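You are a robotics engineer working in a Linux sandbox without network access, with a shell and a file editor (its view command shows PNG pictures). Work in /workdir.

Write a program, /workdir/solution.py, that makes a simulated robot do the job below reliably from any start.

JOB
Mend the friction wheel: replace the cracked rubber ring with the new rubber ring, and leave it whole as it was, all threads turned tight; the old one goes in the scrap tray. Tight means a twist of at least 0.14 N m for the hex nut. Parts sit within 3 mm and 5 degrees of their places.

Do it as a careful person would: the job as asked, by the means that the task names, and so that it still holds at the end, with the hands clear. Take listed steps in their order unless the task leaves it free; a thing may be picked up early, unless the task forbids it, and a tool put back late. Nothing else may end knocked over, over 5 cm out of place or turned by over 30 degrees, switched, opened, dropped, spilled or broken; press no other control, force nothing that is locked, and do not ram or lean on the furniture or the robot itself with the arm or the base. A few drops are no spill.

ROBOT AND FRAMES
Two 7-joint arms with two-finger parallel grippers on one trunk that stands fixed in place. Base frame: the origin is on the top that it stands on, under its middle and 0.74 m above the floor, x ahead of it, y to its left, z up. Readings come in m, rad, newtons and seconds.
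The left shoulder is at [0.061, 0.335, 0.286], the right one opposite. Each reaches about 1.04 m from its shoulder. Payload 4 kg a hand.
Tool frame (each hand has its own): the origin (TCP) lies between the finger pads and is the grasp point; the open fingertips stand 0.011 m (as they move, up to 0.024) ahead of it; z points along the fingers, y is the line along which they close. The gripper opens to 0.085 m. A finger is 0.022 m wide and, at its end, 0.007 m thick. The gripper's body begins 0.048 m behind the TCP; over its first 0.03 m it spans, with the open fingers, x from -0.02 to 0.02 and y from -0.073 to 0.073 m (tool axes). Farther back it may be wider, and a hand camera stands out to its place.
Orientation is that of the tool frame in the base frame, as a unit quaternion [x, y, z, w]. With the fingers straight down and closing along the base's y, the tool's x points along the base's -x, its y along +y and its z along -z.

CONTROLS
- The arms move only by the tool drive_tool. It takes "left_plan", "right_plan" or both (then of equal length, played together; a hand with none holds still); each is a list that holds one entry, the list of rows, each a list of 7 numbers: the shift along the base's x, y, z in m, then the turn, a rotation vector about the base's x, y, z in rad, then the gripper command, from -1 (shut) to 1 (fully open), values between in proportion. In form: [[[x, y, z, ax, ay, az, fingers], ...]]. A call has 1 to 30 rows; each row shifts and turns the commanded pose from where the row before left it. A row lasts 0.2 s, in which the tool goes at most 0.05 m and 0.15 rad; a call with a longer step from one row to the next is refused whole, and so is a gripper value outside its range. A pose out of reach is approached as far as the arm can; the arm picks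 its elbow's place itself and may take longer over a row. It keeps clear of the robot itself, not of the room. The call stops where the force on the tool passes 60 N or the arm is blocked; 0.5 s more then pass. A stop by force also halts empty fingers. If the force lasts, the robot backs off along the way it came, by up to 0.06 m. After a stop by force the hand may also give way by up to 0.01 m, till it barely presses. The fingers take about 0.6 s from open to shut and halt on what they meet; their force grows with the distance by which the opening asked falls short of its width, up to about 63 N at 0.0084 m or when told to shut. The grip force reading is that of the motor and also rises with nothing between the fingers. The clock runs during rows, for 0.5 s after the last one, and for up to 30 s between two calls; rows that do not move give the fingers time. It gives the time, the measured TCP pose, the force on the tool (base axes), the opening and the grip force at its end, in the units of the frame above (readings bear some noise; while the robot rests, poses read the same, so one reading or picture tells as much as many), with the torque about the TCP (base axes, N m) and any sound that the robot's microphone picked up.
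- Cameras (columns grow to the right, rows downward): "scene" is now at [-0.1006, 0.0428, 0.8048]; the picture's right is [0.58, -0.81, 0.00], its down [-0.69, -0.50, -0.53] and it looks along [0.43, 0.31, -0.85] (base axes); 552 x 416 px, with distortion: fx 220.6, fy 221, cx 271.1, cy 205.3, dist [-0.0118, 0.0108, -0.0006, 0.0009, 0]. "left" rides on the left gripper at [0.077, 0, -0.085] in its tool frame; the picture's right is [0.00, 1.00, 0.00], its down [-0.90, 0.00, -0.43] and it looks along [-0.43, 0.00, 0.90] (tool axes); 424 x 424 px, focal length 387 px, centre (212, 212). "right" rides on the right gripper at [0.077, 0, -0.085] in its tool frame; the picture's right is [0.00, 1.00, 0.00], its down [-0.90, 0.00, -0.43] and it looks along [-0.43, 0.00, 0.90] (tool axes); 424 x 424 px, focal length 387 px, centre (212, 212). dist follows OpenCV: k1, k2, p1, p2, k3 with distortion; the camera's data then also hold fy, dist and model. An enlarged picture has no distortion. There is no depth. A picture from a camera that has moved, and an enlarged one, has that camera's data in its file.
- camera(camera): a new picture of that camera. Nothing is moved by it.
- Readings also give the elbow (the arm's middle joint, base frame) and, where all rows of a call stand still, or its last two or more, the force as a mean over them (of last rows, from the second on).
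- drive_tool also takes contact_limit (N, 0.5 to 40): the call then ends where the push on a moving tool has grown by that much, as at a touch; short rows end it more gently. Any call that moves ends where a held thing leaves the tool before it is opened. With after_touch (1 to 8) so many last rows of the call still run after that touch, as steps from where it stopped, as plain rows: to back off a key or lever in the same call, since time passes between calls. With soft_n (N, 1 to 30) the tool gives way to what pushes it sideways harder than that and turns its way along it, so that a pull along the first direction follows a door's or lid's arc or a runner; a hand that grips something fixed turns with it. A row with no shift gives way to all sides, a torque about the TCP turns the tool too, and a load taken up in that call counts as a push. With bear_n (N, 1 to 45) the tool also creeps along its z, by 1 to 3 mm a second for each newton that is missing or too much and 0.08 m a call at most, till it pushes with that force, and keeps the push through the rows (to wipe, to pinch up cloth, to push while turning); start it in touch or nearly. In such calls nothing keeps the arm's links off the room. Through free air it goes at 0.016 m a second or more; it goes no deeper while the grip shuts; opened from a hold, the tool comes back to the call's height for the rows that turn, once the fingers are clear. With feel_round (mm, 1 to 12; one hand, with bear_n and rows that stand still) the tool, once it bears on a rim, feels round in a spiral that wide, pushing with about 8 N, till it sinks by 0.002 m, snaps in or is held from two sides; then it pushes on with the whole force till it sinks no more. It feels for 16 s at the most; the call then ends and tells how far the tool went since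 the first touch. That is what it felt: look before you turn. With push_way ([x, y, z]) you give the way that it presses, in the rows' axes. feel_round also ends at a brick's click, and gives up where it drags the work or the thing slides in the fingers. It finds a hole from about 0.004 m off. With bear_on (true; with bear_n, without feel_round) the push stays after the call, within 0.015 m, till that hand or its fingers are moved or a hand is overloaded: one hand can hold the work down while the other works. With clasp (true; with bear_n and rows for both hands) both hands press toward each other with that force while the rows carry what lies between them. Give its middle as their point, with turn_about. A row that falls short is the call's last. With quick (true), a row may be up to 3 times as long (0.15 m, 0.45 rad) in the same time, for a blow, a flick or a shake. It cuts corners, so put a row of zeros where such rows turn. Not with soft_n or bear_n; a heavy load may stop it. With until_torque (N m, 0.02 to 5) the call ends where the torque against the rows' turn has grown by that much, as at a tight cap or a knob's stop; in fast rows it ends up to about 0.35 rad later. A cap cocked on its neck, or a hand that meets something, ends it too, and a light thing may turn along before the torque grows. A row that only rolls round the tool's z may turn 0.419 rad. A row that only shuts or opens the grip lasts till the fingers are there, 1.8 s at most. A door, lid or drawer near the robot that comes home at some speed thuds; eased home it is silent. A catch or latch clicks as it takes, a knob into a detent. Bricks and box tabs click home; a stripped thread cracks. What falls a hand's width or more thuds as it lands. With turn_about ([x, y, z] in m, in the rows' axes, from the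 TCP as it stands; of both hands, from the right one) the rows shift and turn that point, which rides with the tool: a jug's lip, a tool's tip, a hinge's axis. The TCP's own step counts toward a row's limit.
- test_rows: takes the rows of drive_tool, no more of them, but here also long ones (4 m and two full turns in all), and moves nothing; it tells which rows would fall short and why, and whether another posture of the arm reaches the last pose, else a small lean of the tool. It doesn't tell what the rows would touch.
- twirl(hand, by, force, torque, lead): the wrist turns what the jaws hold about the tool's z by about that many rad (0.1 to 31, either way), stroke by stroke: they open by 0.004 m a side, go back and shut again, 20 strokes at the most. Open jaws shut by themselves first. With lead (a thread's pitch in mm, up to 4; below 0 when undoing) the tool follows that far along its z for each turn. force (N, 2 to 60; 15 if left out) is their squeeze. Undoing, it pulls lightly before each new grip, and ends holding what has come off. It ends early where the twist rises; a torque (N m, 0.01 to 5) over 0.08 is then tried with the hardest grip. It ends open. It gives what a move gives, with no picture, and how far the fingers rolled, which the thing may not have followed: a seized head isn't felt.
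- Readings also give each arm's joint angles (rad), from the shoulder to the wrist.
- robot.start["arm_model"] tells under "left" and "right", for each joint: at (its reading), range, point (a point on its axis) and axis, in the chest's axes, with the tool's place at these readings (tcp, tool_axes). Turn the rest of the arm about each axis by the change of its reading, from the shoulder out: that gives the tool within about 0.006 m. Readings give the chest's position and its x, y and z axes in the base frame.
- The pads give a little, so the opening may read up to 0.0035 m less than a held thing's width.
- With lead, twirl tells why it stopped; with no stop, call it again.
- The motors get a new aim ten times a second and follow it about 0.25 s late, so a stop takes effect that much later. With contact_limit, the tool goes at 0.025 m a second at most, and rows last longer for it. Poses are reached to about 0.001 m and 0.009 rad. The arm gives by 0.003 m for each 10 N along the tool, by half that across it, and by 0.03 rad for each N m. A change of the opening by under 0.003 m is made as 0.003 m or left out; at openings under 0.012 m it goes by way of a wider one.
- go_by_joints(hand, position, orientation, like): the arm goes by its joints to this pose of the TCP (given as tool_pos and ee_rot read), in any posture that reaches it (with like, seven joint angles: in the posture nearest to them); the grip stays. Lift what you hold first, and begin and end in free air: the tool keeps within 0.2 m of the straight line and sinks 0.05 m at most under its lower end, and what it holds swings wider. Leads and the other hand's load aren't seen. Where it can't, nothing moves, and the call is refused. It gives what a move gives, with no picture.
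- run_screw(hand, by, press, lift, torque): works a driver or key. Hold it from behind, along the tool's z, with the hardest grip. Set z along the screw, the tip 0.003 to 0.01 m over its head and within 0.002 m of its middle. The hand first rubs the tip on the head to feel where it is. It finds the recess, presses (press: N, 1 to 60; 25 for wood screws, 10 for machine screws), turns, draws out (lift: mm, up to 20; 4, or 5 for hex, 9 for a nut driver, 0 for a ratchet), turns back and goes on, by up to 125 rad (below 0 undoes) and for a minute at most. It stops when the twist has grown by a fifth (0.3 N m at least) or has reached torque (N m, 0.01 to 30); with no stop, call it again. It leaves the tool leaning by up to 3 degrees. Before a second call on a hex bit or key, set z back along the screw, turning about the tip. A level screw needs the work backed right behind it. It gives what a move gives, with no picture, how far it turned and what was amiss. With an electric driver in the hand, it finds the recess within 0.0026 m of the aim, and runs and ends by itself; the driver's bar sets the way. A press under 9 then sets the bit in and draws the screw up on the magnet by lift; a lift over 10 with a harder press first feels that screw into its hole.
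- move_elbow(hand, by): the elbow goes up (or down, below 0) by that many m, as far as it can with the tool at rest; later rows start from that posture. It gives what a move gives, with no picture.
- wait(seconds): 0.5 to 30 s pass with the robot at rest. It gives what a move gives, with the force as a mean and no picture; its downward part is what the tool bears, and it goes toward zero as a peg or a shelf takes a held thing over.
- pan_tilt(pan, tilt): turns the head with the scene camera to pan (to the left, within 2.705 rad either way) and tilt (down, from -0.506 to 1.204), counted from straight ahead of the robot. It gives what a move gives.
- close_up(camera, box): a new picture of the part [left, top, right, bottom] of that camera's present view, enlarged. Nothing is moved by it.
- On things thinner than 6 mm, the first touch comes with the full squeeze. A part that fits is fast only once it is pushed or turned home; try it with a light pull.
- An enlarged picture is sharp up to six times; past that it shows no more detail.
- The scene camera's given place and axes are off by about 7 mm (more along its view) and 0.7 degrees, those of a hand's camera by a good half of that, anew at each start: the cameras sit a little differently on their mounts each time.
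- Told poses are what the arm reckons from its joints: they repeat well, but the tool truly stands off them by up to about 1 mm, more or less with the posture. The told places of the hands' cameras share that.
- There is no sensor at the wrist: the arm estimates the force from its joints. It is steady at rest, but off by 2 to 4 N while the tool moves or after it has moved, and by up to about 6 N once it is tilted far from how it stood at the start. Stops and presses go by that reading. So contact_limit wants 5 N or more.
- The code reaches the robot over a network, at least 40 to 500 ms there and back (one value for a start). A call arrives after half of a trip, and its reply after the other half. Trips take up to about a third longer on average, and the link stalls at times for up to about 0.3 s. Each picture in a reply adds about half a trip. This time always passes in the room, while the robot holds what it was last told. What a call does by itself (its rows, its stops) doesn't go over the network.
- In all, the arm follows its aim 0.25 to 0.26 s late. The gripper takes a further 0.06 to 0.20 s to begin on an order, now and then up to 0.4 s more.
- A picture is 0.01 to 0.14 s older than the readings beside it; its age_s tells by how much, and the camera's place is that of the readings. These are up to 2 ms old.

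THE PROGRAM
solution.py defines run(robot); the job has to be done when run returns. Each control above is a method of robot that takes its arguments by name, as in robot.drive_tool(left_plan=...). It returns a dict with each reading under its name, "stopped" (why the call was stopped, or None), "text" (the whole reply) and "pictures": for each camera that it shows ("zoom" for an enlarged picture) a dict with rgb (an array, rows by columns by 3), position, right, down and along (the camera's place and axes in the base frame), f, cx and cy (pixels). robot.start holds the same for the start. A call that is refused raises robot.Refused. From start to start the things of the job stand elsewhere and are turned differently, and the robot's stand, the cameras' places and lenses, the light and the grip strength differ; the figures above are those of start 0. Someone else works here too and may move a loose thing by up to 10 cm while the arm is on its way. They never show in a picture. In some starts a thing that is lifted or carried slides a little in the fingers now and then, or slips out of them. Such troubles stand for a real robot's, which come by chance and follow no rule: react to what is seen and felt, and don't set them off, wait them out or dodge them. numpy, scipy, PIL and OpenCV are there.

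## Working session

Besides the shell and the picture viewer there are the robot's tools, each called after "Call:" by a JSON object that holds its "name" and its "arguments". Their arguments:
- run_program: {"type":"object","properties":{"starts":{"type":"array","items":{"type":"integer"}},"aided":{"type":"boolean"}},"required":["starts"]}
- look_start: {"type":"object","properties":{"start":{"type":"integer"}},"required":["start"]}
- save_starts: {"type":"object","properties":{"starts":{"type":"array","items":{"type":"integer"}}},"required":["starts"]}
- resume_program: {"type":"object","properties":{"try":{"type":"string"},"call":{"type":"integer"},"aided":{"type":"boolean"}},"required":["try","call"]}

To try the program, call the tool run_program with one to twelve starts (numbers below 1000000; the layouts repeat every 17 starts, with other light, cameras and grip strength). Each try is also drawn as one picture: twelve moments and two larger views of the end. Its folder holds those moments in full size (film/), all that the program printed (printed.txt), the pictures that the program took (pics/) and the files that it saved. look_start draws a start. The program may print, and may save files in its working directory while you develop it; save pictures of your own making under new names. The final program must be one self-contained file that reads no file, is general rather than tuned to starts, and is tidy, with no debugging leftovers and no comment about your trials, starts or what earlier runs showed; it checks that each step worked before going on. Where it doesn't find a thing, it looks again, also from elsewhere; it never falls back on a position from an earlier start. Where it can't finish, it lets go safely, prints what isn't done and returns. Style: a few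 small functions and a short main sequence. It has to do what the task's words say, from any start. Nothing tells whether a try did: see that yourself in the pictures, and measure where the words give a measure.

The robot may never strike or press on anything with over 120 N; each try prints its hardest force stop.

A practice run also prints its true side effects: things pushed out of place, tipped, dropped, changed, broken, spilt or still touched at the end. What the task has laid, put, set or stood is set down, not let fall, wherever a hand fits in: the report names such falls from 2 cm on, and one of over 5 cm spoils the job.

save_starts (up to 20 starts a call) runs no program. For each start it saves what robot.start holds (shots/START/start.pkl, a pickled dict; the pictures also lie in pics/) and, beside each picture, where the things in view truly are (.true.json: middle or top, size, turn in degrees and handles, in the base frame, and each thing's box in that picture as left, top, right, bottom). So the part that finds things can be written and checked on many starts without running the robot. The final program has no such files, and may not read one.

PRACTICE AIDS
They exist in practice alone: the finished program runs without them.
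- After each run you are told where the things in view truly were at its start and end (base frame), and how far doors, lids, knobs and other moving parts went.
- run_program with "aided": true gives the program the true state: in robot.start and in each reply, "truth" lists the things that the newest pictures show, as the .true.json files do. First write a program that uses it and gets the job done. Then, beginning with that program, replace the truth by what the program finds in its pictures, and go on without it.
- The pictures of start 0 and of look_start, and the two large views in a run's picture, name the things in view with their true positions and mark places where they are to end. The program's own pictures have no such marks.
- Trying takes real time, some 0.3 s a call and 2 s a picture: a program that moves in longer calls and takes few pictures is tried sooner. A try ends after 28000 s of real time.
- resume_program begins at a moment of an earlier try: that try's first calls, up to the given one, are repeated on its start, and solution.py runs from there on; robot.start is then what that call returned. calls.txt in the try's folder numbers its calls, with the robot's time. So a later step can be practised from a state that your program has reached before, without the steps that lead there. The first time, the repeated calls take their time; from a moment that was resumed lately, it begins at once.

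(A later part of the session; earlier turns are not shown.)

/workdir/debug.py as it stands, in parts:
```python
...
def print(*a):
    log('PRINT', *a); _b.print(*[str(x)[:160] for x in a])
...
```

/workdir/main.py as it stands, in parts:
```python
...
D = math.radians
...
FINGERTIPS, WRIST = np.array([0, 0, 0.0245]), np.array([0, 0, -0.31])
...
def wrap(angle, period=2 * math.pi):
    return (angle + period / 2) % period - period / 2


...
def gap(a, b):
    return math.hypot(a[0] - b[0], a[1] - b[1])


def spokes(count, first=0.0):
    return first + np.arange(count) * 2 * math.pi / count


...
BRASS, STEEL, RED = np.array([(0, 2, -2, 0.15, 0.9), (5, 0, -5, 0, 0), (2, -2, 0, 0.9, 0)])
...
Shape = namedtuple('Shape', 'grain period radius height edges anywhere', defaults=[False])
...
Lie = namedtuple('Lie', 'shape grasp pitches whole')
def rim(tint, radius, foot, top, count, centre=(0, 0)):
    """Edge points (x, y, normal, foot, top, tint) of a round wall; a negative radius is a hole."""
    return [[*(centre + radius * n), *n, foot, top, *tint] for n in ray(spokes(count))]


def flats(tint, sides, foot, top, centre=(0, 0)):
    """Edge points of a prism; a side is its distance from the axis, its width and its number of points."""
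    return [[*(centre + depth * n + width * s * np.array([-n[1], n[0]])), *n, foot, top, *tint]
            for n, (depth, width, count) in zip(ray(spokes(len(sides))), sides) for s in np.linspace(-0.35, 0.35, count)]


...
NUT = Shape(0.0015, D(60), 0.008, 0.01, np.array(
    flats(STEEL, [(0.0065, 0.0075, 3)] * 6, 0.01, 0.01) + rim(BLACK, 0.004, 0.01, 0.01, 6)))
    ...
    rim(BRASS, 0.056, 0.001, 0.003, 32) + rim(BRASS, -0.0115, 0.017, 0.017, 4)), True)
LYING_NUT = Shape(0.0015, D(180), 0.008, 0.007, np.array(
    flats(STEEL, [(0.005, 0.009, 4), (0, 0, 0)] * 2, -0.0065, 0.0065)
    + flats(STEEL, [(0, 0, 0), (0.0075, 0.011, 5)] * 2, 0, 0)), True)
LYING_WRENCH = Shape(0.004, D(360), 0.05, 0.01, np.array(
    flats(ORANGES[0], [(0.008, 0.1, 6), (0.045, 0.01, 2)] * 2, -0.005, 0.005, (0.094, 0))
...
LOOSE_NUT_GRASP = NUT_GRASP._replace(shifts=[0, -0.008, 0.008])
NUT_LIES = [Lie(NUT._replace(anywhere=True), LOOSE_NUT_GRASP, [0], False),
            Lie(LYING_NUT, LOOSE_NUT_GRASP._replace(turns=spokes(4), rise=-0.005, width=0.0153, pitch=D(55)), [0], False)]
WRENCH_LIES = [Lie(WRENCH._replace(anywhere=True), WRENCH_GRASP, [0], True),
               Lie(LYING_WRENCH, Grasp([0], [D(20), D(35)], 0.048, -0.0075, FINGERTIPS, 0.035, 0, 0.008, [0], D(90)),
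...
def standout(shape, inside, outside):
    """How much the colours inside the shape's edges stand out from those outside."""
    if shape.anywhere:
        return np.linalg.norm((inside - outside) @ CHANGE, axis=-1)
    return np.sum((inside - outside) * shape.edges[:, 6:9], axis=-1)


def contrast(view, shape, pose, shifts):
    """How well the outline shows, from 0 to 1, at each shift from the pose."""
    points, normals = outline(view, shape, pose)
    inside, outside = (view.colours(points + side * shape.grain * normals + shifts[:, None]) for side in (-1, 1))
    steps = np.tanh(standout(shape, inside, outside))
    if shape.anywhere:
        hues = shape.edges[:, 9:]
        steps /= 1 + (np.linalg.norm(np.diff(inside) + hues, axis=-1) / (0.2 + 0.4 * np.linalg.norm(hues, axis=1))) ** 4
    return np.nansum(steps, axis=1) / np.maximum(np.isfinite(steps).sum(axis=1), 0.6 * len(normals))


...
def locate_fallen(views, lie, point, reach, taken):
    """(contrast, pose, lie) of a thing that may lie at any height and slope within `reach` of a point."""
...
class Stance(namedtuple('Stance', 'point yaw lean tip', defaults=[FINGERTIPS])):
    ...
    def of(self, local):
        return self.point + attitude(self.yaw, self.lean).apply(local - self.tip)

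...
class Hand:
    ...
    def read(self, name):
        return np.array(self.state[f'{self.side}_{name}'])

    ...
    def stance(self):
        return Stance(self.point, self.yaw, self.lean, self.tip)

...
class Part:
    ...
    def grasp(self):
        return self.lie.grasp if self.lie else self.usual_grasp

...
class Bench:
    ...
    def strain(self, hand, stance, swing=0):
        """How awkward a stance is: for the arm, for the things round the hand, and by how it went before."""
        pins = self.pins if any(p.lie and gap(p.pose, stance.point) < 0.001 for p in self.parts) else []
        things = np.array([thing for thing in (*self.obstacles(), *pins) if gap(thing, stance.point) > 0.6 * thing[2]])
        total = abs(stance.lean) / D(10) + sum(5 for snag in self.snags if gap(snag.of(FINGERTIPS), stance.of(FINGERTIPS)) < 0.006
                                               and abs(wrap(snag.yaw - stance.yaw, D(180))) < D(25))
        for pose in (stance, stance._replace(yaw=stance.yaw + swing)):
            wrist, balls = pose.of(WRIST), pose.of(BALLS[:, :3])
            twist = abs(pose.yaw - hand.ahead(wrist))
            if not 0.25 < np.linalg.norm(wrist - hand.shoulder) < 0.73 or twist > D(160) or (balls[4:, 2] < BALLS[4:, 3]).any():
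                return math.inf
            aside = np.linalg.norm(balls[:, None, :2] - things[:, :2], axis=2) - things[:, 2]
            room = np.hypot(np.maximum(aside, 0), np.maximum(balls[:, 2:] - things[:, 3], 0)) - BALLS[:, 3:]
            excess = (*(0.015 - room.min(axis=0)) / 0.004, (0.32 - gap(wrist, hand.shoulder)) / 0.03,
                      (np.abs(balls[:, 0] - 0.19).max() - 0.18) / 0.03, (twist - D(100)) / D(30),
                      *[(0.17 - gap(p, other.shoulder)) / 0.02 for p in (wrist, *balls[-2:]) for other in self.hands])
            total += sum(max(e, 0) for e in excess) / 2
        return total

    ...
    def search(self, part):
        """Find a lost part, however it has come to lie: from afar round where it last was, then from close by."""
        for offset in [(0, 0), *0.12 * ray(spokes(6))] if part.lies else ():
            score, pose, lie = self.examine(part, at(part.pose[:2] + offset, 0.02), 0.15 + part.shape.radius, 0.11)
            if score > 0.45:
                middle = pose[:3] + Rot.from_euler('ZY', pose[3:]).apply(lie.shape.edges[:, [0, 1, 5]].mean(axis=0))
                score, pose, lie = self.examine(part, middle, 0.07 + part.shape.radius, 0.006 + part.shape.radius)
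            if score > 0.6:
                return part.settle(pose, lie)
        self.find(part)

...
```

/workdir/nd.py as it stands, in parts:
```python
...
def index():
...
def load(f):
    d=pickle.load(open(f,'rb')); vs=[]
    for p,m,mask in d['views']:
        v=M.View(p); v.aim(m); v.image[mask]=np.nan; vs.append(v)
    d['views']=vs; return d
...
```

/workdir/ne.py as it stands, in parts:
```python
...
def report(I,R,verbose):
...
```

```bash
cd /workdir && sed -n 800,1110p main.py
```

```text
        self.old_ring.seat = self.new_ring.seat = Place(at(centre, RING_SEAT), between_studs)
        for nut, azimuth in zip(self.nuts, spokes(3, angle)):
            nut.seat = Place(at(centre + STUD_CIRCLE * ray(azimuth), THREAD_START), spokes(2, azimuth), D(-60))
        for part in (self.plate, self.old_ring, *self.nuts):
            part.sit()
        self.pins = [(*centre, 0.016, WHEEL.height), *((*nut.seat.point[:2], 0.007, NUT_TOP) for nut in self.nuts)]

    def centre_seats(self):
        """The studs, found by touch, give the wheel's middle better than the camera does."""
        for part in (self.plate, self.old_ring):
            part.seat.point[:2] = np.mean([nut.seat.point[:2] for nut in self.nuts], axis=0)

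    def spots(self, part, hands):
        """Free places on the table that the given hands reach, the nearest to the wheel first."""
        cells, room = self.table
        things = self.obstacles(part)
        aside = np.linalg.norm(cells[:, None, :2] - things[:, :2], axis=2) - things[:, 2] - np.where(things[:, 3] > 0.07, 0.08, 0)
        free = (np.minimum(room - 0.02, aside.min(axis=1) - 0.025) > part.shape.radius) & (room > 0.045) & (cells[:, 0] > 0.14)
        cost = np.linalg.norm(cells - self.wheel.pose[:3], axis=1)
        for hand in self.hands:
            reach = np.linalg.norm(cells[:, :2] - hand.shoulder[:2], axis=1)
            free &= (0.18 < reach) & (reach < (0.67 if hand in hands else 2))
            cost += 3 * np.maximum(0.3 - reach, 0) * (hand in hands)
        return [Place(cell, spokes(12)) for cell in cells[free][np.argsort(cost[free])[:12:2]]]

    # ------------------------------------------------------------ handling things

    def choose_grip(self, hand, part, places, origin=None):
        """(turn, lean, stance) of the easiest grip with which the hand can also set the part on one of the places."""
        grasp, options = part.grasp, []
        for lean, turn, shift in product(grasp.leans, grasp.turns, grasp.shifts):
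            rise = grasp.rise + (0.011 * math.sin(lean) if grasp.pad[2] else 0)
            tip = grasp.pad - attitude(0, lean).inv().apply(at(grasp.wall * ray(-turn) + (shift, 0), rise))
            picks = self.stances(hand, [origin or part.place()], turn, lean, tip)
            puts = self.stances(hand, places, turn, lean - grasp.pitch, tip)
            options += [(a[0] + b[0] + abs(shift) / 0.02, turn, lean, a, b) for a in picks[:4] for b in puts[:4]]
        reachable = {}
        for _, turn, lean, pick, put in sorted(options, key=lambda o: o[0])[:60]:
            self.use(hand).sync()
            above = pick[1].by(FINGERTIPS)
            legs = [*self.way(hand, hand.stance.by(FINGERTIPS), above), above._asdict(), dict(yaw=above.yaw + pick[2].swing)]
            if id(pick) not in reachable:
                reachable[id(pick)] = hand.can(*legs)
            onward = [*self.way(hand, pick[1], put[1])[::2], put[1].raised(0.05)._asdict(), put[1]._asdict()]
            if reachable[id(pick)] and hand.can(*legs[::2], above._asdict(), *onward, dict(yaw=put[1].yaw + put[2].swing)):
                return turn, lean, pick[1]
        return None

    def hover(self, hand, stance, width):
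        hand.sync()
        hand.go(*self.way(hand, hand.stance.by(FINGERTIPS), stance.by(FINGERTIPS).raised(0.04)), dict(width=width), HOLD)

    def stand_at(self, hand, part, place, width):
        """Hover over a part that is to be worked on where it is; the grip for that."""
        grip = self.choose_grip(hand, part, [place], place)
        if not grip:
            raise Trouble(f'the {part.name} is out of reach')
        self.hover(hand, grip[2], width)
        return grip

    def pinch(self, hand, part, stance):
        """Come down round the part and close on it. One that fell is taken deeper, as its height is less sure."""
        doubt = 0.002 if part.lie else 0
        if hand.lower(stance, 4 * doubt) < 0.003 + doubt:
            hand.go(dict(point=hand.point + UP * doubt, width=part.grasp.squeeze), HOLD, HOLD)
        if not hand.grips(part.grasp):
            self.snags.append(stance)
            raise Trouble(f'the grip on the {part.name} failed')
        hand.sync()

    def take(self, hand, part, turn, lean, stance):
        """Look at the part from above, grip it and lift it; False if it turns out to lie elsewhere."""
        before = part.pose
        self.hover(hand, stance, part.grasp.opening)
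        if part.seated:
            stance = part.loosen(hand, stance)
        elif not part.lie:
            part.lost = not self.sight(part, hand.look())
            change = (part.pose - before)[:4] * (1, 1, 1, bool(part.shape.period))
            if part.lost or np.linalg.norm(change[:3]) > 0.012 or abs(change[3]) > D(25):
                return False
            stance = stance._replace(point=part.pose[:3], yaw=stance.yaw + change[3])
        self.pinch(hand, part, stance)
        tip = hand.rot.inv().apply(stance.point - hand.pos)
        tip[1] = stance.tip[1]
        if part.seated:
            part.detach(hand, stance)
        if part.lie:
            part.lie = min(part.lies, key=lambda lie: abs(lie.grasp.width - hand.read('gripper_width')))
        if part is self.wrench and self.stand.pose is None:
            self.stand.pose = part.pose * (1, 1, 0, 1, 0)
        hand.held, hand.grip, part.seated = part, (turn, lean - part.grasp.pitch, tip), False
        if not hand.lift(0.03):
            raise Trouble(f'the {part.name} is stuck')
        return True

    def put(self, hand, places):
        """Carry the held part to one of the places and lower it until it touches; how high over the place it stays."""
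        part = hand.held
        spread = 0.25 if part.grasp.pitch else max(0.06, part.grasp.wall + 0.045, part.shape.radius + 0.01)
        hand.aimed = self.visit(hand, self.stances(hand, places, *hand.grip), spread)
        if hand.aimed is None:
            raise Trouble(f'the {hand.side} arm reaches no place for the {part.name}')
        left = hand.lower(hand.aimed, slack=0.004)
        if not hand.holds():
            raise Trouble(f'the {part.name} has left the hand')
        return left

    def release(self, hand):
        part = hand.held
        hand.let_go(part.grasp.opening)
        part.settle(np.r_[hand.aimed.point, hand.aimed.yaw - hand.grip[0], 0])

    def set_aside(self, hand, hands):
        """Set the held part on the table, where the given hands reach it, and see how it lies."""
        part, spots = hand.held, self.spots(hand.held, hands)
        for _ in range(3):
            if -0.003 < self.put(hand, spots) < 0.02:
                fell = part.lie
                self.release(hand)
                part.lost = bool(fell and fell.grasp.pitch) or not self.sight(part, hand.look())
                return
            hand.lift(0.03)
            spots = [s for s in self.spots(part, hands) if gap(s.point, hand.aimed.point) > 0.03]
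        raise Trouble(f'there is no room for the {part.name}')

    def recover(self, part):
        """After a mishap with a part: set it down if the hand still holds it, else let go and give it up as lost."""
        hand = self.busy
        hand.sync()
        if hand.held and hand.holds() and hand.lift(0.02):
            return self.set_aside(hand, [hand])
        if hand.held:
            part.pose = np.r_[hand.stance.of(hand.grip[2])[:2], 0, 0, 0]
        part.lost = True
        hand.let_go(hand.read('gripper_width') + 0.008)

    def persist(self, part, attempt):
        """Repeat an attempt with a part until it returns True, recovering from mishaps in between."""
        mishap = False
        for _ in range(TRIES):
            try:
                if mishap:
                    self.recover(part)
                mishap = False
                for lost in [p for p in self.parts if p.lost]:
                    self.search(lost)
                if attempt():
                    return
            except Trouble as trouble:
                print('Trying again:', trouble)
                mishap = True
        raise Failure(f'the work on the {part.name} keeps going wrong')

    def bring(self, part, hands, places, arrive):
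        """Have one of the hands take a part to one of its places, by way of the table where need be."""
        def attempt():
            plans = [(h, True) for h in hands if not part.lie or part.lie.whole] + [(self.far, False), (self.near, False)]
            for hand, direct in plans:
                grip = self.choose_grip(hand, part, places() if direct else self.spots(part, [hand, *hands]))
                if grip:
                    break
            else:
                raise Trouble(f'no arm can move the {part.name}')
            if self.take(hand, part, *grip) and direct and arrive(hand):
                return True
            if hand.held:
                hand.lift(0.02)
                self.set_aside(hand, [hand] if direct else [hand, *hands])
        self.persist(part, attempt)

    def withdraw(self):
        """Set down whatever is still held, right where it is, and draw the arm back."""
        hand = self.busy
        if hand and hand.held:
            hand.sync()
            hand.lower(hand.stance._replace(point=at(hand.point, 0)))
            hand.let_go(hand.read('gripper_width') + 0.008)
        if hand:
            self.park(hand)


# ---------------------------------------------------------------- the steps

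def nut_place(hand, k):
    stud = hand.wheel[:2] + STUD_CIRCLE * ray(hand.wheel[3] + k * D(120))
    return Place(at(stud, NUT_TOP), spokes(18), D(100))


def break_loose(bench, hand, k):
    """Turn the socket on a nut until it drops over it, and on from there; False if it does not drop."""
    if bench.put(hand, [nut_place(hand, k)]) > 0.0035:
        return False
    start = hand.aimed
    for feel in (False, True):
        if feel:
            hand.lift(0.014)
            hand.lower(start, slack=0.004)
            hand.feel_round(start, 3)
        hand.go(dict(yaw=start.yaw + D(65)), HOLD, turn=0.07, **PRESS)
        hand.sync()
        if hand.point[2] < NUT_TOP - 0.004:
            hand.go(dict(yaw=start.yaw + D(100)), HOLD, turn=0.07, **PRESS)
            return hand.lift(0.02)
    return False


def loosen_nuts(bench):
    """Break the nuts loose with the wrench, and stand it in its stand again, turned as it was."""
    stand, tight = bench.stand, [0, 1, 2]

    def stand_place():
        return Place(at(stand.pose, WRENCH_REST), [stand.pose[3]])

    def arrive(hand):
        while tight and break_loose(bench, hand, tight[0]):
            tight.pop(0)
        left = bench.put(hand, [stand_place()])
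        if 0.022 < left < 0.06:
            left = hand.feel_round(hand.aimed, 10)
        stand.lost = not -0.003 < left <= 0.022
        if not stand.lost:
            bench.release(hand)
        return not (tight or stand.lost)
    bench.bring(bench.wrench, [bench.near], lambda: [nut_place(bench.near, tight[0]) if tight else stand_place()], arrive)


def lay_aside(bench, part):
    def arrive(hand):
        bench.set_aside(hand, [hand])
        return True
    bench.bring(part, [bench.far], lambda: bench.spots(part, [bench.far]), arrive)


def scrap(bench, ring):
    tray = bench.tray

    def places():
        return [Place(at(tray.pose, 0.004), spokes(4, tray.pose[3] + D(a))) for a in (45, 25, 65)]

    def arrive(hand):
        tray.lost = not -0.003 < bench.put(hand, places()) < 0.018
        if not tray.lost:
            bench.release(hand)
            tray.lost = ring.lost = locate(hand.look(), SCRAP_RING, ring.pose, 0.03) is None
        return not tray.lost
    tray.lost = True
    bench.bring(ring, [bench.far, bench.near], places, arrive)


def fit_ring(bench, ring):
    """Lay the ring on the wheel and centre it: each pinch of its wall draws it into place along one line."""
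    def arrive(hand):
        if bench.put(hand, [ring.seat]) > 0.02:
            return False
        bench.release(hand)
        ring.sit()
        angles = ring.seat.angles
        for _ in range(3):
            turn, _, stance = bench.stand_at(bench.far, ring, ring.seat._replace(angles=angles), 0.04)
            bench.pinch(bench.far, ring, stance)
            bench.far.let_go(0.04)
            angles = [a for a in ring.seat.angles if abs(math.cos(a + turn - stance.yaw)) < 0.3]
        return True
    bench.bring(ring, [bench.far, bench.near], lambda: [ring.seat], arrive)


def install(bench, part):
    def arrive(hand):
        if not part.attach(hand, bench.put(hand, [part.seat])):
            return False
        bench.release(hand)
        part.sit()
        return True
    bench.bring(part, [bench.far], lambda: [part.seat], arrive)


def tighten(bench, nut):
    def attempt():
        if not nut.seated:
            install(bench, nut)
        nut.tighten(bench.far, bench.stand_at(bench.far, nut, nut.seat, NUT_GRASP.opening)[2])
        bench.far.let_go(NUT_GRASP.opening)
        return True
    bench.persist(nut, attempt)


def run(robot):
    bench = Bench(robot)
    try:
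        bench.survey()
        bench.find_seats()
        loosen_nuts(bench)
        for nut in bench.nuts:
            lay_aside(bench, nut)
        bench.centre_seats()
        lay_aside(bench, bench.plate)
        scrap(bench, bench.old_ring)
        fit_ring(bench, bench.new_ring)
        for part in (bench.plate, *bench.nuts):
            install(bench, part)
        for nut in bench.nuts:
            tighten(bench, nut)
        print('The wheel is mended.')
    except (Trouble, Failure) as trouble:
        print('The wheel is not mended:', trouble)
    try:
        bench.withdraw()
    except Trouble as trouble:
        print('The arm is not drawn back:', trouble)
```

```bash
cd /workdir && cat mk.sh debug.py slip.py slipn.py expn.py cases.py nd.py ne.py ne2.py
```

```text
#!/bin/bash
# practice build: main.py + optional patch files + logging
cat main.py "$@" debug.py > solution.py && python3 -m py_compile solution.py; wc -l main.py


# ======== practice logging (not part of the final program)
import builtins as _b, traceback as _tb, time as _time, pickle as _pk
np.set_printoptions(precision=4, suppress=True, linewidth=220)
_log = open('log.txt', 'w')
def log(*a): _b.print(*a, file=_log, flush=True)
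def print(*a):
    log('PRINT', *a); _b.print(*[str(x)[:160] for x in a])
_T = {}; _views = []; _clock = [0]
class _Spy:
    def __init__(s, robot): s._r = robot; s.start = robot.start; s.Refused = robot.Refused; s.n = 0; s.tests = 0
    def __getattr__(s, name):
        def call(**k):
            try: r = _maybe_slip(s, name, k) or getattr(s._r, name)(**k)
            except s.Refused as e:
                log('   REFUSED', name, str(e)[:200]); raise
            s.n += 1
            if name == 'test_rows':
                s.tests += 1
                if 'fall short' in r['text']: log('   test:', r['text'][r['text'].find('fall short'):][:130])
            elif name == 'camera':
                log(f'   #{s.n} camera', k['camera'], *[(t['name'][:7], t.get('centre'), t['yaw'], t.get('tilt')) for t in r.get('truth', []) if t['name'] not in ('scrap', 'leaflet') and _T.get((t['name'], str(t.get('centre')))) != (t['yaw'], t.get('tilt'))])
                for t in r.get('truth', []): _seen.append(t)
                for t in r.get('truth', []): _T[t['name'], str(t.get('centre'))] = (t['yaw'], t.get('tilt'))
            else:
                side = k.get('hand') or ('left' if 'left_plan' in k else 'right'); H = _H[side]; _clock[0] = r['clock']
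                R = Rot.from_quat(r[side + '_ee_rot']); y, l, _ = R.as_euler('ZYX', degrees=True)
                opts = ' '.join(f'{a}={b}' for a, b in k.items() if a in ('contact_limit', 'bear_n', 'feel_round', 'quick'))
                snd = [x for x in r['text'].split('\n') if 'sound' in x.lower() or 'heard' in x.lower()]
                log(f"   #{s.n} {name[:5]} {side[0]} t={r['clock']:.0f} tip", np.array(r[side + '_tool_pos']) + R.apply(H.tip), f"y{y:.0f} l{l:.0f} w{r[side + '_gripper_width']:.4f} g{r[side + '_grasp_force']:.0f} F",
                    np.round(r[side + '_force']).astype(int), 'q', np.round(r[side + '_joint angles'], 1)[[0, 1, 2, 6]], opts, (r['stopped'] or '')[:70], *snd)
            return r
        return call
_H = {}
def _short(x):
    if isinstance(x, Part): return x.name
    if isinstance(x, Hand): return x.side
    if isinstance(x, Stance): return f'{x.point} y{math.degrees(x.yaw):.0f} l{math.degrees(x.lean):.0f}'
    if isinstance(x, tuple): return '(' + ' '.join(_short(y) for y in x) + ')'
    if isinstance(x, float): return f'{x:.4f}'
    if isinstance(x, (bool, int, np.bool_, np.ndarray, type(None))): return str(x)
    return ''
def _wrap(owner, name, enter=False):
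    f = getattr(owner, name) if owner else globals()[name]
    def g(*a, **k):
        if enter: log(f'>> {name}', *[_short(x) for x in a], f't={_clock[0]:.0f}')
        r = f(*a, **k)
        extra = [a[1].pose] if name == 'sight' and r else [a[1].wheel, a[1].mount * 1000] if name == 'calibrate' else []
        log(f'<< {name}', *[_short(x) for x in a], '->', _short(r), *extra)
        return r
    setattr(owner, name, g) if owner else globals().__setitem__(name, g)
for _n in ('sight', 'calibrate', 'choose_grip', 'put', 'release'): _wrap(Bench, _n)
for _n in ('find', 'take', 'set_aside', 'search', 'bring', 'park', 'recover'): _wrap(Bench, _n, True)
for _n in ('detach', 'attach', 'spin'): _wrap(Nut, _n, True)
_wrap(Nut, 'feel_top'); _wrap(Part, 'attach', True)
_fa = Nut.feel_axis
def _fa2(s, hand, stance):
    b = s.seat.point.copy(); _fa(s, hand, stance); log('<< feel_axis', b, '->', s.seat.point)
Nut.feel_axis = _fa2
_tg = Nut.tighten
def _tg2(s, hand, stance):
    _tg(s, hand, stance)
Nut.tighten = _tg2
_wrap(None, 'break_loose', True)
_hi = Hand.__init__
def _hinit(s, robot, side): _H[side] = s; _hi(s, robot, side)
Hand.__init__ = _hinit
_run = run
def run(robot):
    spy = _Spy(robot)
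    try: _run(spy)
    except Exception as e:
        log(_tb.format_exc()); _b.print('CRASH', repr(e)[:200])
    log('END t=%.0f calls %d tests %d' % (_clock[0], spy.n, spy.tests))
_wrap(Nut, 'tighten', True)
_sp = Bench.spots
def _sp2(s, part, hands):
    r = _sp(s, part, hands); log('<< spots', part.name, [h.side for h in hands], len(r), r[0].point if r else ''); return r
Bench.spots = _sp2
_bt = bare_table
def bare_table(views):
    cells, room = _bt(views); _pk.dump((cells, room), open('table.pkl', 'wb')); return cells, room

_seen = []; _slip = {}; _rng = np.random.default_rng()
SLIP = globals().get('SLIP', {})
_tk = Bench.take
def _tk2(s, hand, part, *a):
    key = part.name.split()[-1]
    _slip.clear()
    if _rng.random() < SLIP.get(key, 0) and _count.get(part.name, 0) < SLIP.get('most', 2):
        _slip.update(hand=hand, rows=int(_rng.integers(4, 26)), part=part)
    return _tk(s, hand, part, *a)
_count = {}
Bench.take = _tk2
def _maybe_slip(s, name, k):
    if name != 'drive_tool' or not _slip or _slip['hand'].held is None: return None
    key = _slip['hand'].side + '_plan'
    if key not in k or 'bear_n' in k or k.get('contact_limit') == 7:
        if k.get('contact_limit') == 7: _slip.clear()
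        return None
    rows = k[key][0]; n = _slip['rows']
    if len(rows) <= n + 1:
        _slip['rows'] = max(0, n - len(rows)); return None
    g = rows[0][6]; w = float(_slip['hand'].read('gripper_width')) + 0.012
    n = min(n, 24)
    new = rows[:n] + [r[:6] + [2 * w / OPEN - 1] for r in rows[n:n + 2]] + [[0] * 6 + [2 * w / OPEN - 1]] * 2 + [[0] * 6 + [g]] * 2
    r = s._r.drive_tool(**{key: [new]})
    r['stopped'] = 'INJECTED: the held thing left the tool'
    _count[_slip['part'].name] = _count.get(_slip['part'].name, 0) + 1; _slip.clear()
    return r
_lf = locate_fallen; _nf = [0]
def locate_fallen(views, lie, point, reach, taken):
    t0 = _time.process_time(); r = _lf(views, lie, point, reach, taken); _nf[0] += 1
    part = _cur[0]; word = {'cracked': 'cracked', 'new': 'new'}.get(part.name.split()[0], part.name.split()[-1])
    truth = [t for t in _seen[-24:] if word in t['name'] and 'centre' in t and 'stand' not in t['name']]
    truth = list({str(t['centre']): t for t in truth}.values())
    k = [i for i, l in enumerate(part.lies) if l is lie][0]
    log(f'FALLEN {_nf[0]} {part.name} lie{k} {"far" if reach > 0.1 else "close"} {r[0]:.2f}', r[1][:3], np.round(np.degrees(r[1][3:])), f'{_time.process_time() - t0:.0f}s', [(t['centre'], t['yaw'], t['tilt']) for t in sorted(truth, key=lambda t: gap(t['centre'], r[1]))[:1]])
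    if k == 0: _pk.dump(dict(name=part.name, point=point, reach=reach, taken=taken, truth=truth, views=[(v.picture, v.mount, np.isnan(v.image[..., 0])) for v in views]), open(f'fallen_{_nf[0]}.pkl', 'wb'))
    return r
_cur = [None]; _se = Bench.search
def _se2(s, part):
    _cur[0] = part; return _se(s, part)
Bench.search = _se2

SLIP = dict(wrench=0.3, nut=0.3, plate=0.5, ring=0.5, most=2)

SLIP = dict(nut=0.45, most=1)


def _truth_nut(bench, nut):
    ts = list({str(t['centre']): t for t in _seen if 'nut' in t['name']}.values())
    ts = [t for t in ts if all(gap(t['centre'], n.pose) > 0.005 or abs(t['centre'][2] - n.pose[2]) > 0.012 for n in bench.nuts if n is not nut)]
    return ts[-1] if ts else None
_k = [0]
def _save(bench, nut, views, point, reach, t):
    _k[0] += 1
    _pk.dump(dict(name='nut', point=point, reach=reach, taken=bench.taken(nut), truth=[t] if t else [], wheel=bench.wheel.pose,
                  views=[(v.picture, v.mount, np.isnan(v.image[..., 0])) for v in views]), open(f'nut_{_k[0]}.pkl', 'wb'))
def _guided(s, part):
    if part not in s.nuts: return _plain(s, part)
    for offset in [(0, 0), *0.12 * ray(spokes(6))]:
        point = at(part.pose[:2] + offset, 0.02); _seen.clear()
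        views = s.look_round(point, 0.158) if abs(point[0] - 0.2) < 0.21 else []
        if not views: continue
        t = _truth_nut(s, part); _save(s, part, views, point, 0.11, t)
        if t and gap(t['centre'], point) < 0.13: break
    else: raise Failure('gone')
    c = np.array(t['centre']); point = c + _rng.normal(0, 0.002, 3)
    views = s.look_round(point, 0.078)
    if not views: raise Failure('no look')
    _save(s, part, views, point, 0.014, t)
    lie = part.lies[int(45 < t['tilt'] < 135)]
    pose = scan(views, lie.shape, np.r_[c - UP * 0.005 * (lie is part.lies[0]), 0, 0], 0.0015)[1]
    pose[:3] = c - UP * 0.005 * (lie is part.lies[0]) + at(s.far.wheel[:2] - _w0, 0)
    log('CASE', _k[0], t['centre'], t['yaw'], t['tilt'], 'angle', round(math.degrees(pose[3])))
    part.settle(pose, lie)
_plain = Bench.search
Bench.search = _guided
def run(robot):
    global _w0
    bench = Bench(robot)
    _w0 = np.array([t for t in robot.start['truth'] if 'plate' in t['name']][0]['centre'][:2])
    bench.survey(); bench.find_seats(); loosen_nuts(bench)
    lay_aside(bench, bench.nuts[0]); lay_aside(bench, bench.nuts[1])
    nut = bench.nuts[0]
    for i in range(12):
        def arrive(hand):
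            for _ in range(30):
                r = _rng.uniform(0.02, 0.12)
                point = at(bench.wheel.pose[:2] + r * ray(_rng.uniform(0, 6.28)), _rng.uniform(0.08, 0.09) if r < 0.09 else _rng.uniform(0.05, 0.09))
                if point[0] > 0.14 and bench.visit(hand, bench.stances(hand, [Place(point, spokes(12))], *hand.grip)[:2]): break
            hand.sync(); hand.go(dict(point=point), HOLD)
            with suppress(Trouble): hand.go(dict(point=point + at(0.02 * ray(_rng.uniform(0, 6.28)), 0), width=0.022), dict(width=0.03), HOLD, HOLD)
            hand.held = None; nut.pose = np.r_[point[:2], 0, 0, 0]; nut.lost = True; nut.seated = False
            return True
        try:
            bench.bring(nut, [bench.far], lambda: bench.spots(nut, [bench.far]), arrive)
            bench.search(nut)
            if nut.seated: nut.lie = None
            lay_aside(bench, nut)
        except (Failure, Trouble) as e:
            print('END', e); return
import sys,re,glob
for d in sorted(glob.glob('runs/'+sys.argv[1]+'*')):
    print('==',d); out=''
    L=open(d+'/log.txt').read().split('\n'); on=False
    for i,l in enumerate(L):
        if l.startswith('CASE'): out+=f'\n{i+1}: '+l[5:]; on=True
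        elif on and l.startswith('PRINT'):
            w=[re.search(r'tip \[(.*?)\] y(\S+) l\S+ w(\S+)',x) for x in L[i-1:i]]
            out+=' X('+(f"z{w[0][1].split()[2]} y{w[0][2]} w{w[0][3]}" if w[0] else '')+(' '+l[-22:] if 'grip' not in l else '')+')'; on=False
        elif on and l.startswith('<< take') and 'True' in l: out+=' took w'+re.search(r' w(\S+)',L[i-1])[1]
        elif on and l.startswith('<< put'): out+=' put'+l.split('->')[1]
        elif on and l.startswith('<< set_aside'): out+=' '+L[i-1][:8]+L[i-1].split('->')[-1][:6]; on=False
    print(out[1:])
import glob,pickle,numpy as np,main as M
np.set_printoptions(precision=4,suppress=True,linewidth=200)
def index():
    out=[];seen=set()
    for f in sorted(glob.glob('runs/03[4-9]*/nut_*.pkl'),key=lambda f:(f.split('nut_')[0],int(f.split('nut_')[1][:-4]))):
        d=pickle.load(open(f,'rb')); t=d['truth'][0] if d['truth'] else None
        far=d['reach']>0.1
        key=(f.split('/')[1],far,tuple(np.round(np.array(t['centre'][:2])/0.01)) if t and (not far or M.gap(t['centre'],d['point'])<0.11) else tuple(np.round(d['point'][:2]/0.03)))
        if key in seen: continue
        seen.add(key); out.append((f,far,t))
    return out
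def load(f):
    d=pickle.load(open(f,'rb')); vs=[]
    for p,m,mask in d['views']:
        v=M.View(p); v.aim(m); v.image[mask]=np.nan; vs.append(v)
    d['views']=vs; return d
if __name__=='__main__':
    import ft
    from PIL import Image
    I=index(); print(len(I),sum(i[1] for i in I))
    ims=[]
    for f,far,t in I:
        if not far and 45<t['tilt']<135:
            d=load(f); ims.append(np.array(Image.fromarray(ft.draw(d['views'],[],f[7:16]+f[-7:-4]+' %d'%t['yaw'],(np.array(t['centre']),70))).resize((330,165))))
    while len(ims)%5: ims.append(ims[0]*0)
    Image.fromarray(np.vstack([np.hstack(ims[i:i+5]) for i in range(0,len(ims),5)])).save('/tmp/m.png')
import sys,time,pickle,numpy as np,main as M,nd
from multiprocessing import Pool
from main import flats,rim,STEEL,Shape,D
import cv2; cv2.setNumThreads(1)
def mk(eps,k,hw,hole=True):
    def contrast(view,shape,pose,shifts):
        points,normals=M.outline(view,shape,pose)
        inside,outside=(view.colours(points+side*shape.grain*normals+shifts[:,None]) for side in (-1,1))
        steps=np.linalg.norm((inside-outside)@M.CHANGE,axis=-1)
        rough=np.linalg.norm((inside-np.roll(inside,1,axis=1))@M.CHANGE,axis=-1)
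        steps=steps/(steps+k*rough+eps)
        if hw:
            hues=shape.edges[:,9:]
            steps/=1+(np.linalg.norm(np.diff(inside)+hues,axis=-1)/(hw+0.4*np.linalg.norm(hues,axis=1)))**4
        return np.nansum(steps,axis=1)/np.maximum(np.isfinite(steps).sum(axis=1),0.6*len(normals))
    return contrast
def shapes(g):
    return [Shape(g,D(60),0.008,0.01,np.array(flats(STEEL,[(0.0065,0.006,3)]*6,0.01,0.01)+rim(STEEL,-0.004,0.01,0.01,12)),True),
            Shape(g,D(180),0.008,0.007,np.array(flats(STEEL,[(0.005,0.006,4),(0.00375,0.009,5)]*2,0.0065,0.0065)),True)]
def scan(views,shape,point,reach,d):
    w=d['wheel']; best=(0,None)
    for hs,tk in (((0,0.004,0.014),()),((0.047,0.051),None)):
        if tk is None:
            if M.gap(point,w)>reach+0.06: continue
            r=M.scan(views,shape,np.r_[point[:2],0,0,0],reach,d['taken'],hs) if reach<0.1 else M.scan(views,shape,np.r_[w[:2],0,0,0],0.06,d['taken'],hs)
        else: r=M.scan(views,shape,np.r_[point[:2],0,0,0],reach,d['taken'],hs)
        if r[0]>best[0]: best=r
    if best[1] is None: return 0,np.zeros(5)
    p=M.fit(views,shape,best[1],(0.02,0.02,0.02,1,0))
    return np.mean([M.contrast(v,shape,p,np.zeros((1,3))) for v in views]),p
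def one(a):
    (f,far,t),par,g=a; M.contrast=mk(*par); d=nd.load(f)
    for v in d['views']:
        for *spot,r,top in d['taken']: v.hide(np.c_[spot+r*M.ray(M.spokes(12)),np.full(12,top)])
    return [scan(d['views'],s,d['point'],d['reach'],d) for s in shapes(g)]
def report(I,R,verbose):
    pos=[];neg=[];wrong=0;miss=0;ang=0;n=0
    for (f,far,t),r in zip(I,R):
        k=int(r[1][0]>r[0][0]); s,p=r[k]; d=pickle.load(open(f,'rb'))
        present=t is not None and np.abs(np.array(t['centre'][:2])-d['point'][:2]).max()<d['reach']
        hit=t is not None and M.gap(p,t['centre'])<0.006; lying=t is not None and 45<t['tilt']<135
        bad=''
        if hit:
            pos.append(s); n+=1
            if k!=lying: wrong+=1; bad='LIE'
            elif lying and abs(M.wrap(np.degrees(p[3])-t['yaw']-90,180))>30: ang+=1; bad='ANG'
            elif s<0.55: bad='low'
        else:
            neg.append(s); miss+=present; bad='MISS' if present else 'neg' if s>0.5 else ''
        if verbose and bad: print(bad,f[5:],t and (t['centre'],t['yaw'],t['tilt']),*[f'{s:.2f} {p[:3]} {np.degrees(p[3]):.0f}' for s,p in r])
    print('hits',n,'miss',miss,'lie',wrong,'ang',ang,'pos',np.percentile(pos,[0,10,50,100]).round(2),'neg',np.percentile(neg,[50,90,100]).round(2) if neg else '')
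if __name__=='__main__':
    far=sys.argv[1]=='far'; I=[i for i in nd.index() if i[1]==far]
    with Pool(2) as P:
        for spec in eval(sys.argv[2]):
            t0=time.time(); R=P.map(one,[(i,spec[:-1],spec[-1]) for i in I]); print(spec,f'{time.time()-t0:.0f}s',end=' '); report(I,R,len(sys.argv)>3)
import sys,glob,pickle,numpy as np,main as M,nd,ne,ft
from multiprocessing import Pool
old=M.contrast
def studs(a):
    (f,far,t),par=a; M.contrast=ne.mk(*par[:-1]); d=nd.load(f); w=d['wheel']; out=[]
    for v in d['views']:
        for *spot,r,top in d['taken']: v.hide(np.c_[spot+r*M.ray(M.spokes(12)),np.full(12,top)])
    for p in [w[:2]+0.035*M.ray(a) for a in M.spokes(3,w[3])]+[w[:2]+np.array(s)*0.051 for s in ((1,1),(1,-1),(-1,1),(-1,-1))]:
        if M.gap(p,t['centre'])>0.025: out.append(max(ne.scan(d['views'],s,p,0.01,d)[0] for s in ne.shapes(par[-1])))
    return max(out)
def big(f):
    d=ft.load(f); tk=[(*t[:3],0.014) if len(t)==3 else t for t in d['taken']]; out=[]
    for c in (old,ne.mk(0.15,3,0.4),ne.mk(0.3,1,0.25),ne.mk(0.2,2,0.3)):
        M.contrast=c; r=max((M.locate_fallen(d['views'],lie,d['point'],d.get('reach',0.11),tk) for lie in d['lies'][:1 if d.get('reach',0.11)>0.1 and 'wrench' in d['name'] else 2]),key=lambda r:r[0])
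        t=min(d['truth'],key=lambda t:M.gap(t['centre'],r[1])) if d['truth'] else None
        out.append(f"{r[0]:.2f}/{1000*M.gap(t['centre'],r[1]) if t else 999:3.0f}")
    return f[5:],d['name'],d.get('reach',0.11)>0.1,t and t['tilt'],*out
with Pool(2) as P:
    I=[i for i in nd.index() if not i[1]]
    for par in ((0.15,3,0.4,0.0012),(0.2,2,0.3,0.0012)):
        print(par,np.sort(P.map(studs,[(i,par) for i in I]))[-8:].round(2))
    F=[f for f in sorted(glob.glob('runs/0[23]*/fallen_*.pkl')) if 'nut' not in pickle.load(open(f,'rb'))['name'] and not ('033_start25' in f and int(f.split('_')[-1][:-4])>8)]
    for r in P.map(big,F): print(*r)
```

```bash
cd /workdir && cp main.py main_v4.py && python3 - <<'E'
s=open('main.py').read()
def rep(a,b):
    global s
    assert s.count(a)==1,(s.count(a),a)
    s=s.replace(a,b)
rep("""    steps = np.tanh(standout(shape, inside, outside))
    if shape.anywhere:
        hues = shape.edges[:, 9:]
        steps /= 1 + (np.linalg.norm(np.diff(inside) + hues, axis=-1) / (0.2 + 0.4 * np.linalg.norm(hues, axis=1))) ** 4
""","""    steps = standout(shape, inside, outside)
    if shape.anywhere:
        hues = shape.edges[:, 9:]
        uneven = standout(shape, inside, np.roll(inside, 1, axis=1))
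        off_hue = np.linalg.norm(np.diff(inside) + hues, axis=-1) / (0.4 + 0.4 * np.linalg.norm(hues, axis=1))
        steps /= (steps + 3 * uneven + 0.15) * (1 + off_hue ** 4)
    else:
        steps = np.tanh(steps)
""")
rep("""LYING_NUT = Shape(0.0015, D(180), 0.008, 0.007, np.array(
    flats(STEEL, [(0.005, 0.009, 4), (0, 0, 0)] * 2, -0.0065, 0.0065)
    + flats(STEEL, [(0, 0, 0), (0.0075, 0.011, 5)] * 2, 0, 0)), True)
""","""STANDING_NUT = Shape(0.0014, D(60), 0.008, 0.01, np.array(
    flats(STEEL, [(0.0065, 0.006, 3)] * 6, 0.01, 0.01) + rim(STEEL, -0.004, 0.01, 0.01, 12)), True)
LYING_NUT = Shape(0.0014, D(180), 0.008, 0.007, np.array(
    flats(STEEL, [(0.005, 0.006, 4), (0.00375, 0.009, 5)] * 2, 0.0065, 0.0065)), True)
""")
rep("""NUT_LIES = [Lie(NUT._replace(anywhere=True), LOOSE_NUT_GRASP, [0], False),
            Lie(LYING_NUT, LOOSE_NUT_GRASP._replace(turns=spokes(4), rise=-0.005, width=0.0153, pitch=D(55)), [0], False)]
""","""NUT_LIES = [Lie(STANDING_NUT, LOOSE_NUT_GRASP, [0], False),
            Lie(LYING_NUT, LOOSE_NUT_GRASP._replace(turns=spokes(2), rise=-0.005, squeeze=0.006, pitch=D(55)), [0], False)]
""")
rep("""        if part.lie:
            part.lie = min(part.lies, key=lambda lie: abs(lie.grasp.width - hand.read('gripper_width')))
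""","")
rep("""        total = abs(stance.lean) / D(10) + sum(5 for snag in self.snags if gap(snag.of(FINGERTIPS), stance.of(FINGERTIPS)) < 0.006
                                               and abs(wrap(snag.yaw - stance.yaw, D(180))) < D(25))
""","""        snags = [gap(s.of(FINGERTIPS), stance.of(FINGERTIPS)) for s in self.snags if abs(wrap(s.yaw - stance.yaw, D(180))) < D(25)]
        total = abs(stance.lean) / D(10) + sum(max(5 - distance / 0.003, 0) for distance in snags)
""")
rep("if score > 0.45:","if score > 0.5:")
rep("if score > 0.6:","if score > 0.64:")
open('main.py','w').write(s)
E
cat > ne3.py <<'E'
import sys,time,pickle,numpy as np,main as M,nd,ne
from multiprocessing import Pool
def one(a):
    f,far,t=a; d=nd.load(f)
    return [M.locate_fallen(d['views'],lie,d['point'],d['reach'],d['taken'])[:2] for lie in M.NUT_LIES]
if __name__=='__main__':
    far=sys.argv[1]=='far'; I=[i for i in nd.index() if i[1]==far]
    with Pool(2) as P:
        t0=time.time(); R=P.map(one,I); print(f'{time.time()-t0:.0f}s',len(I),end=' '); ne.report(I,R,len(sys.argv)>2)
E
python3 ne3.py close v; timeout 550 python3 ne3.py far v
```

```text
40s 54 ANG 034_start27/nut_4.pkl ([0.051, 0.116, 0.007], -82.0, 90) 0.39 [0.0491 0.1151 0.0007] -2 0.82 [0.049  0.1155 0.0065] -69
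ANG 035_start27/nut_2.pkl ([0.222, 0.01, 0.007], -49.0, 90) 0.43 [0.2205 0.0103 0.0018] 28 0.83 [0.221  0.0097 0.0072] -41
ANG 035_start35/nut_26.pkl ([0.336, -0.343, 0.007], 160.0, 90) 0.39 [ 0.3342 -0.3439 -0.0006] 4 0.82 [ 0.335  -0.3431  0.0063] -24
hits 54 miss 0 lie 0 ang 3 pos [0.61 0.76 0.81 0.86] neg 
Still running in the background as job /tmp/bash_jobs.1000/7ff89d9e10a9 (pid 7956).
```

```bash
cd /workdir; J=/tmp/bash_jobs.1000/7ff89d9e10a9; cat $J/stdout $J/stderr; cat $J/rc; pgrep -af ne3; diff main_v4.py main.py
```

```text
40s 54 ANG 034_start27/nut_4.pkl ([0.051, 0.116, 0.007], -82.0, 90) 0.39 [0.0491 0.1151 0.0007] -2 0.82 [0.049  0.1155 0.0065] -69
ANG 035_start27/nut_2.pkl ([0.222, 0.01, 0.007], -49.0, 90) 0.43 [0.2205 0.0103 0.0018] 28 0.83 [0.221  0.0097 0.0072] -41
ANG 035_start35/nut_26.pkl ([0.336, -0.343, 0.007], 160.0, 90) 0.39 [ 0.3342 -0.3439 -0.0006] 4 0.82 [ 0.335  -0.3431  0.0063] -24
hits 54 miss 0 lie 0 ang 3 pos [0.61 0.76 0.81 0.86] neg 
124
131,133c131,134
< LYING_NUT = Shape(0.0015, D(180), 0.008, 0.007, np.array(
<     flats(STEEL, [(0.005, 0.009, 4), (0, 0, 0)] * 2, -0.0065, 0.0065)
<     + flats(STEEL, [(0, 0, 0), (0.0075, 0.011, 5)] * 2, 0, 0)), True)
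---
> STANDING_NUT = Shape(0.0014, D(60), 0.008, 0.01, np.array(
>     flats(STEEL, [(0.0065, 0.006, 3)] * 6, 0.01, 0.01) + rim(STEEL, -0.004, 0.01, 0.01, 12)), True)
> LYING_NUT = Shape(0.0014, D(180), 0.008, 0.007, np.array(
>     flats(STEEL, [(0.005, 0.006, 4), (0.00375, 0.009, 5)] * 2, 0.0065, 0.0065)), True)
141,142c142,143
< NUT_LIES = [Lie(NUT._replace(anywhere=True), LOOSE_NUT_GRASP, [0], False),
<             Lie(LYING_NUT, LOOSE_NUT_GRASP._replace(turns=spokes(4), rise=-0.005, width=0.0153, pitch=D(55)), [0], False)]
---
> NUT_LIES = [Lie(STANDING_NUT, LOOSE_NUT_GRASP, [0], False),
>             Lie(LYING_NUT, LOOSE_NUT_GRASP._replace(turns=spokes(2), rise=-0.005, squeeze=0.006, pitch=D(55)), [0], False)]
203c204
<     steps = np.tanh(standout(shape, inside, outside))
---
>     steps = standout(shape, inside, outside)
206c207,211
<         steps /= 1 + (np.linalg.norm(np.diff(inside) + hues, axis=-1) / (0.2 + 0.4 * np.linalg.norm(hues, axis=1))) ** 4
---
>         uneven = standout(shape, inside, np.roll(inside, 1, axis=1))
>         off_hue = np.linalg.norm(np.diff(inside) + hues, axis=-1) / (0.4 + 0.4 * np.linalg.norm(hues, axis=1))
>         steps /= (steps + 3 * uneven + 0.15) * (1 + off_hue ** 4)
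>     else:
>         steps = np.tanh(steps)
624,625c629,630
<         total = abs(stance.lean) / D(10) + sum(5 for snag in self.snags if gap(snag.of(FINGERTIPS), stance.of(FINGERTIPS)) < 0.006
<                                                and abs(wrap(snag.yaw - stance.yaw, D(180))) < D(25))
---
>         snags = [gap(s.of(FINGERTIPS), stance.of(FINGERTIPS)) for s in self.snags if abs(wrap(s.yaw - stance.yaw, D(180))) < D(25)]
>         total = abs(stance.lean) / D(10) + sum(max(5 - distance / 0.003, 0) for distance in snags)
752c757
<             if score > 0.45:
---
>             if score > 0.5:
755c760
<             if score > 0.6:
---
>             if score > 0.64:
887,888d891
<         if part.lie:
<             part.lie = min(part.lies, key=lambda lie: abs(lie.grasp.width - hand.read('gripper_width')))
```

```bash
cd /workdir && python3 -c "
import nd,time,ne3
I=[i for i in nd.index() if i[1]]; print(len(I)); t=time.time(); print(ne3.one(I[0]),I[0],time.time()-t)"
nohup python3 ne3.py far v > far.txt 2>&1 &
./mk.sh slipn.py
```

```text
72
[(np.float64(0.7465218375530416), array([ 0.2983,  0.2308, -0.002 ,  0.0592,  0.    ])), (np.float64(0.5952414779435906), array([ 0.2974,  0.2316,  0.0004, -0.8098,  0.    ]))] ('runs/034_start17/nut_1.pkl', True, {'name': 'hex nut', 'centre': [0.297, 0.231, 0.005], 'size': [0.013, 0.015, 0.01], 'yaw': 123.0, 'tilt': 0, 'foot_top_z': [0.0, 0.01]}) 30.241257667541504
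1112 main.py
```

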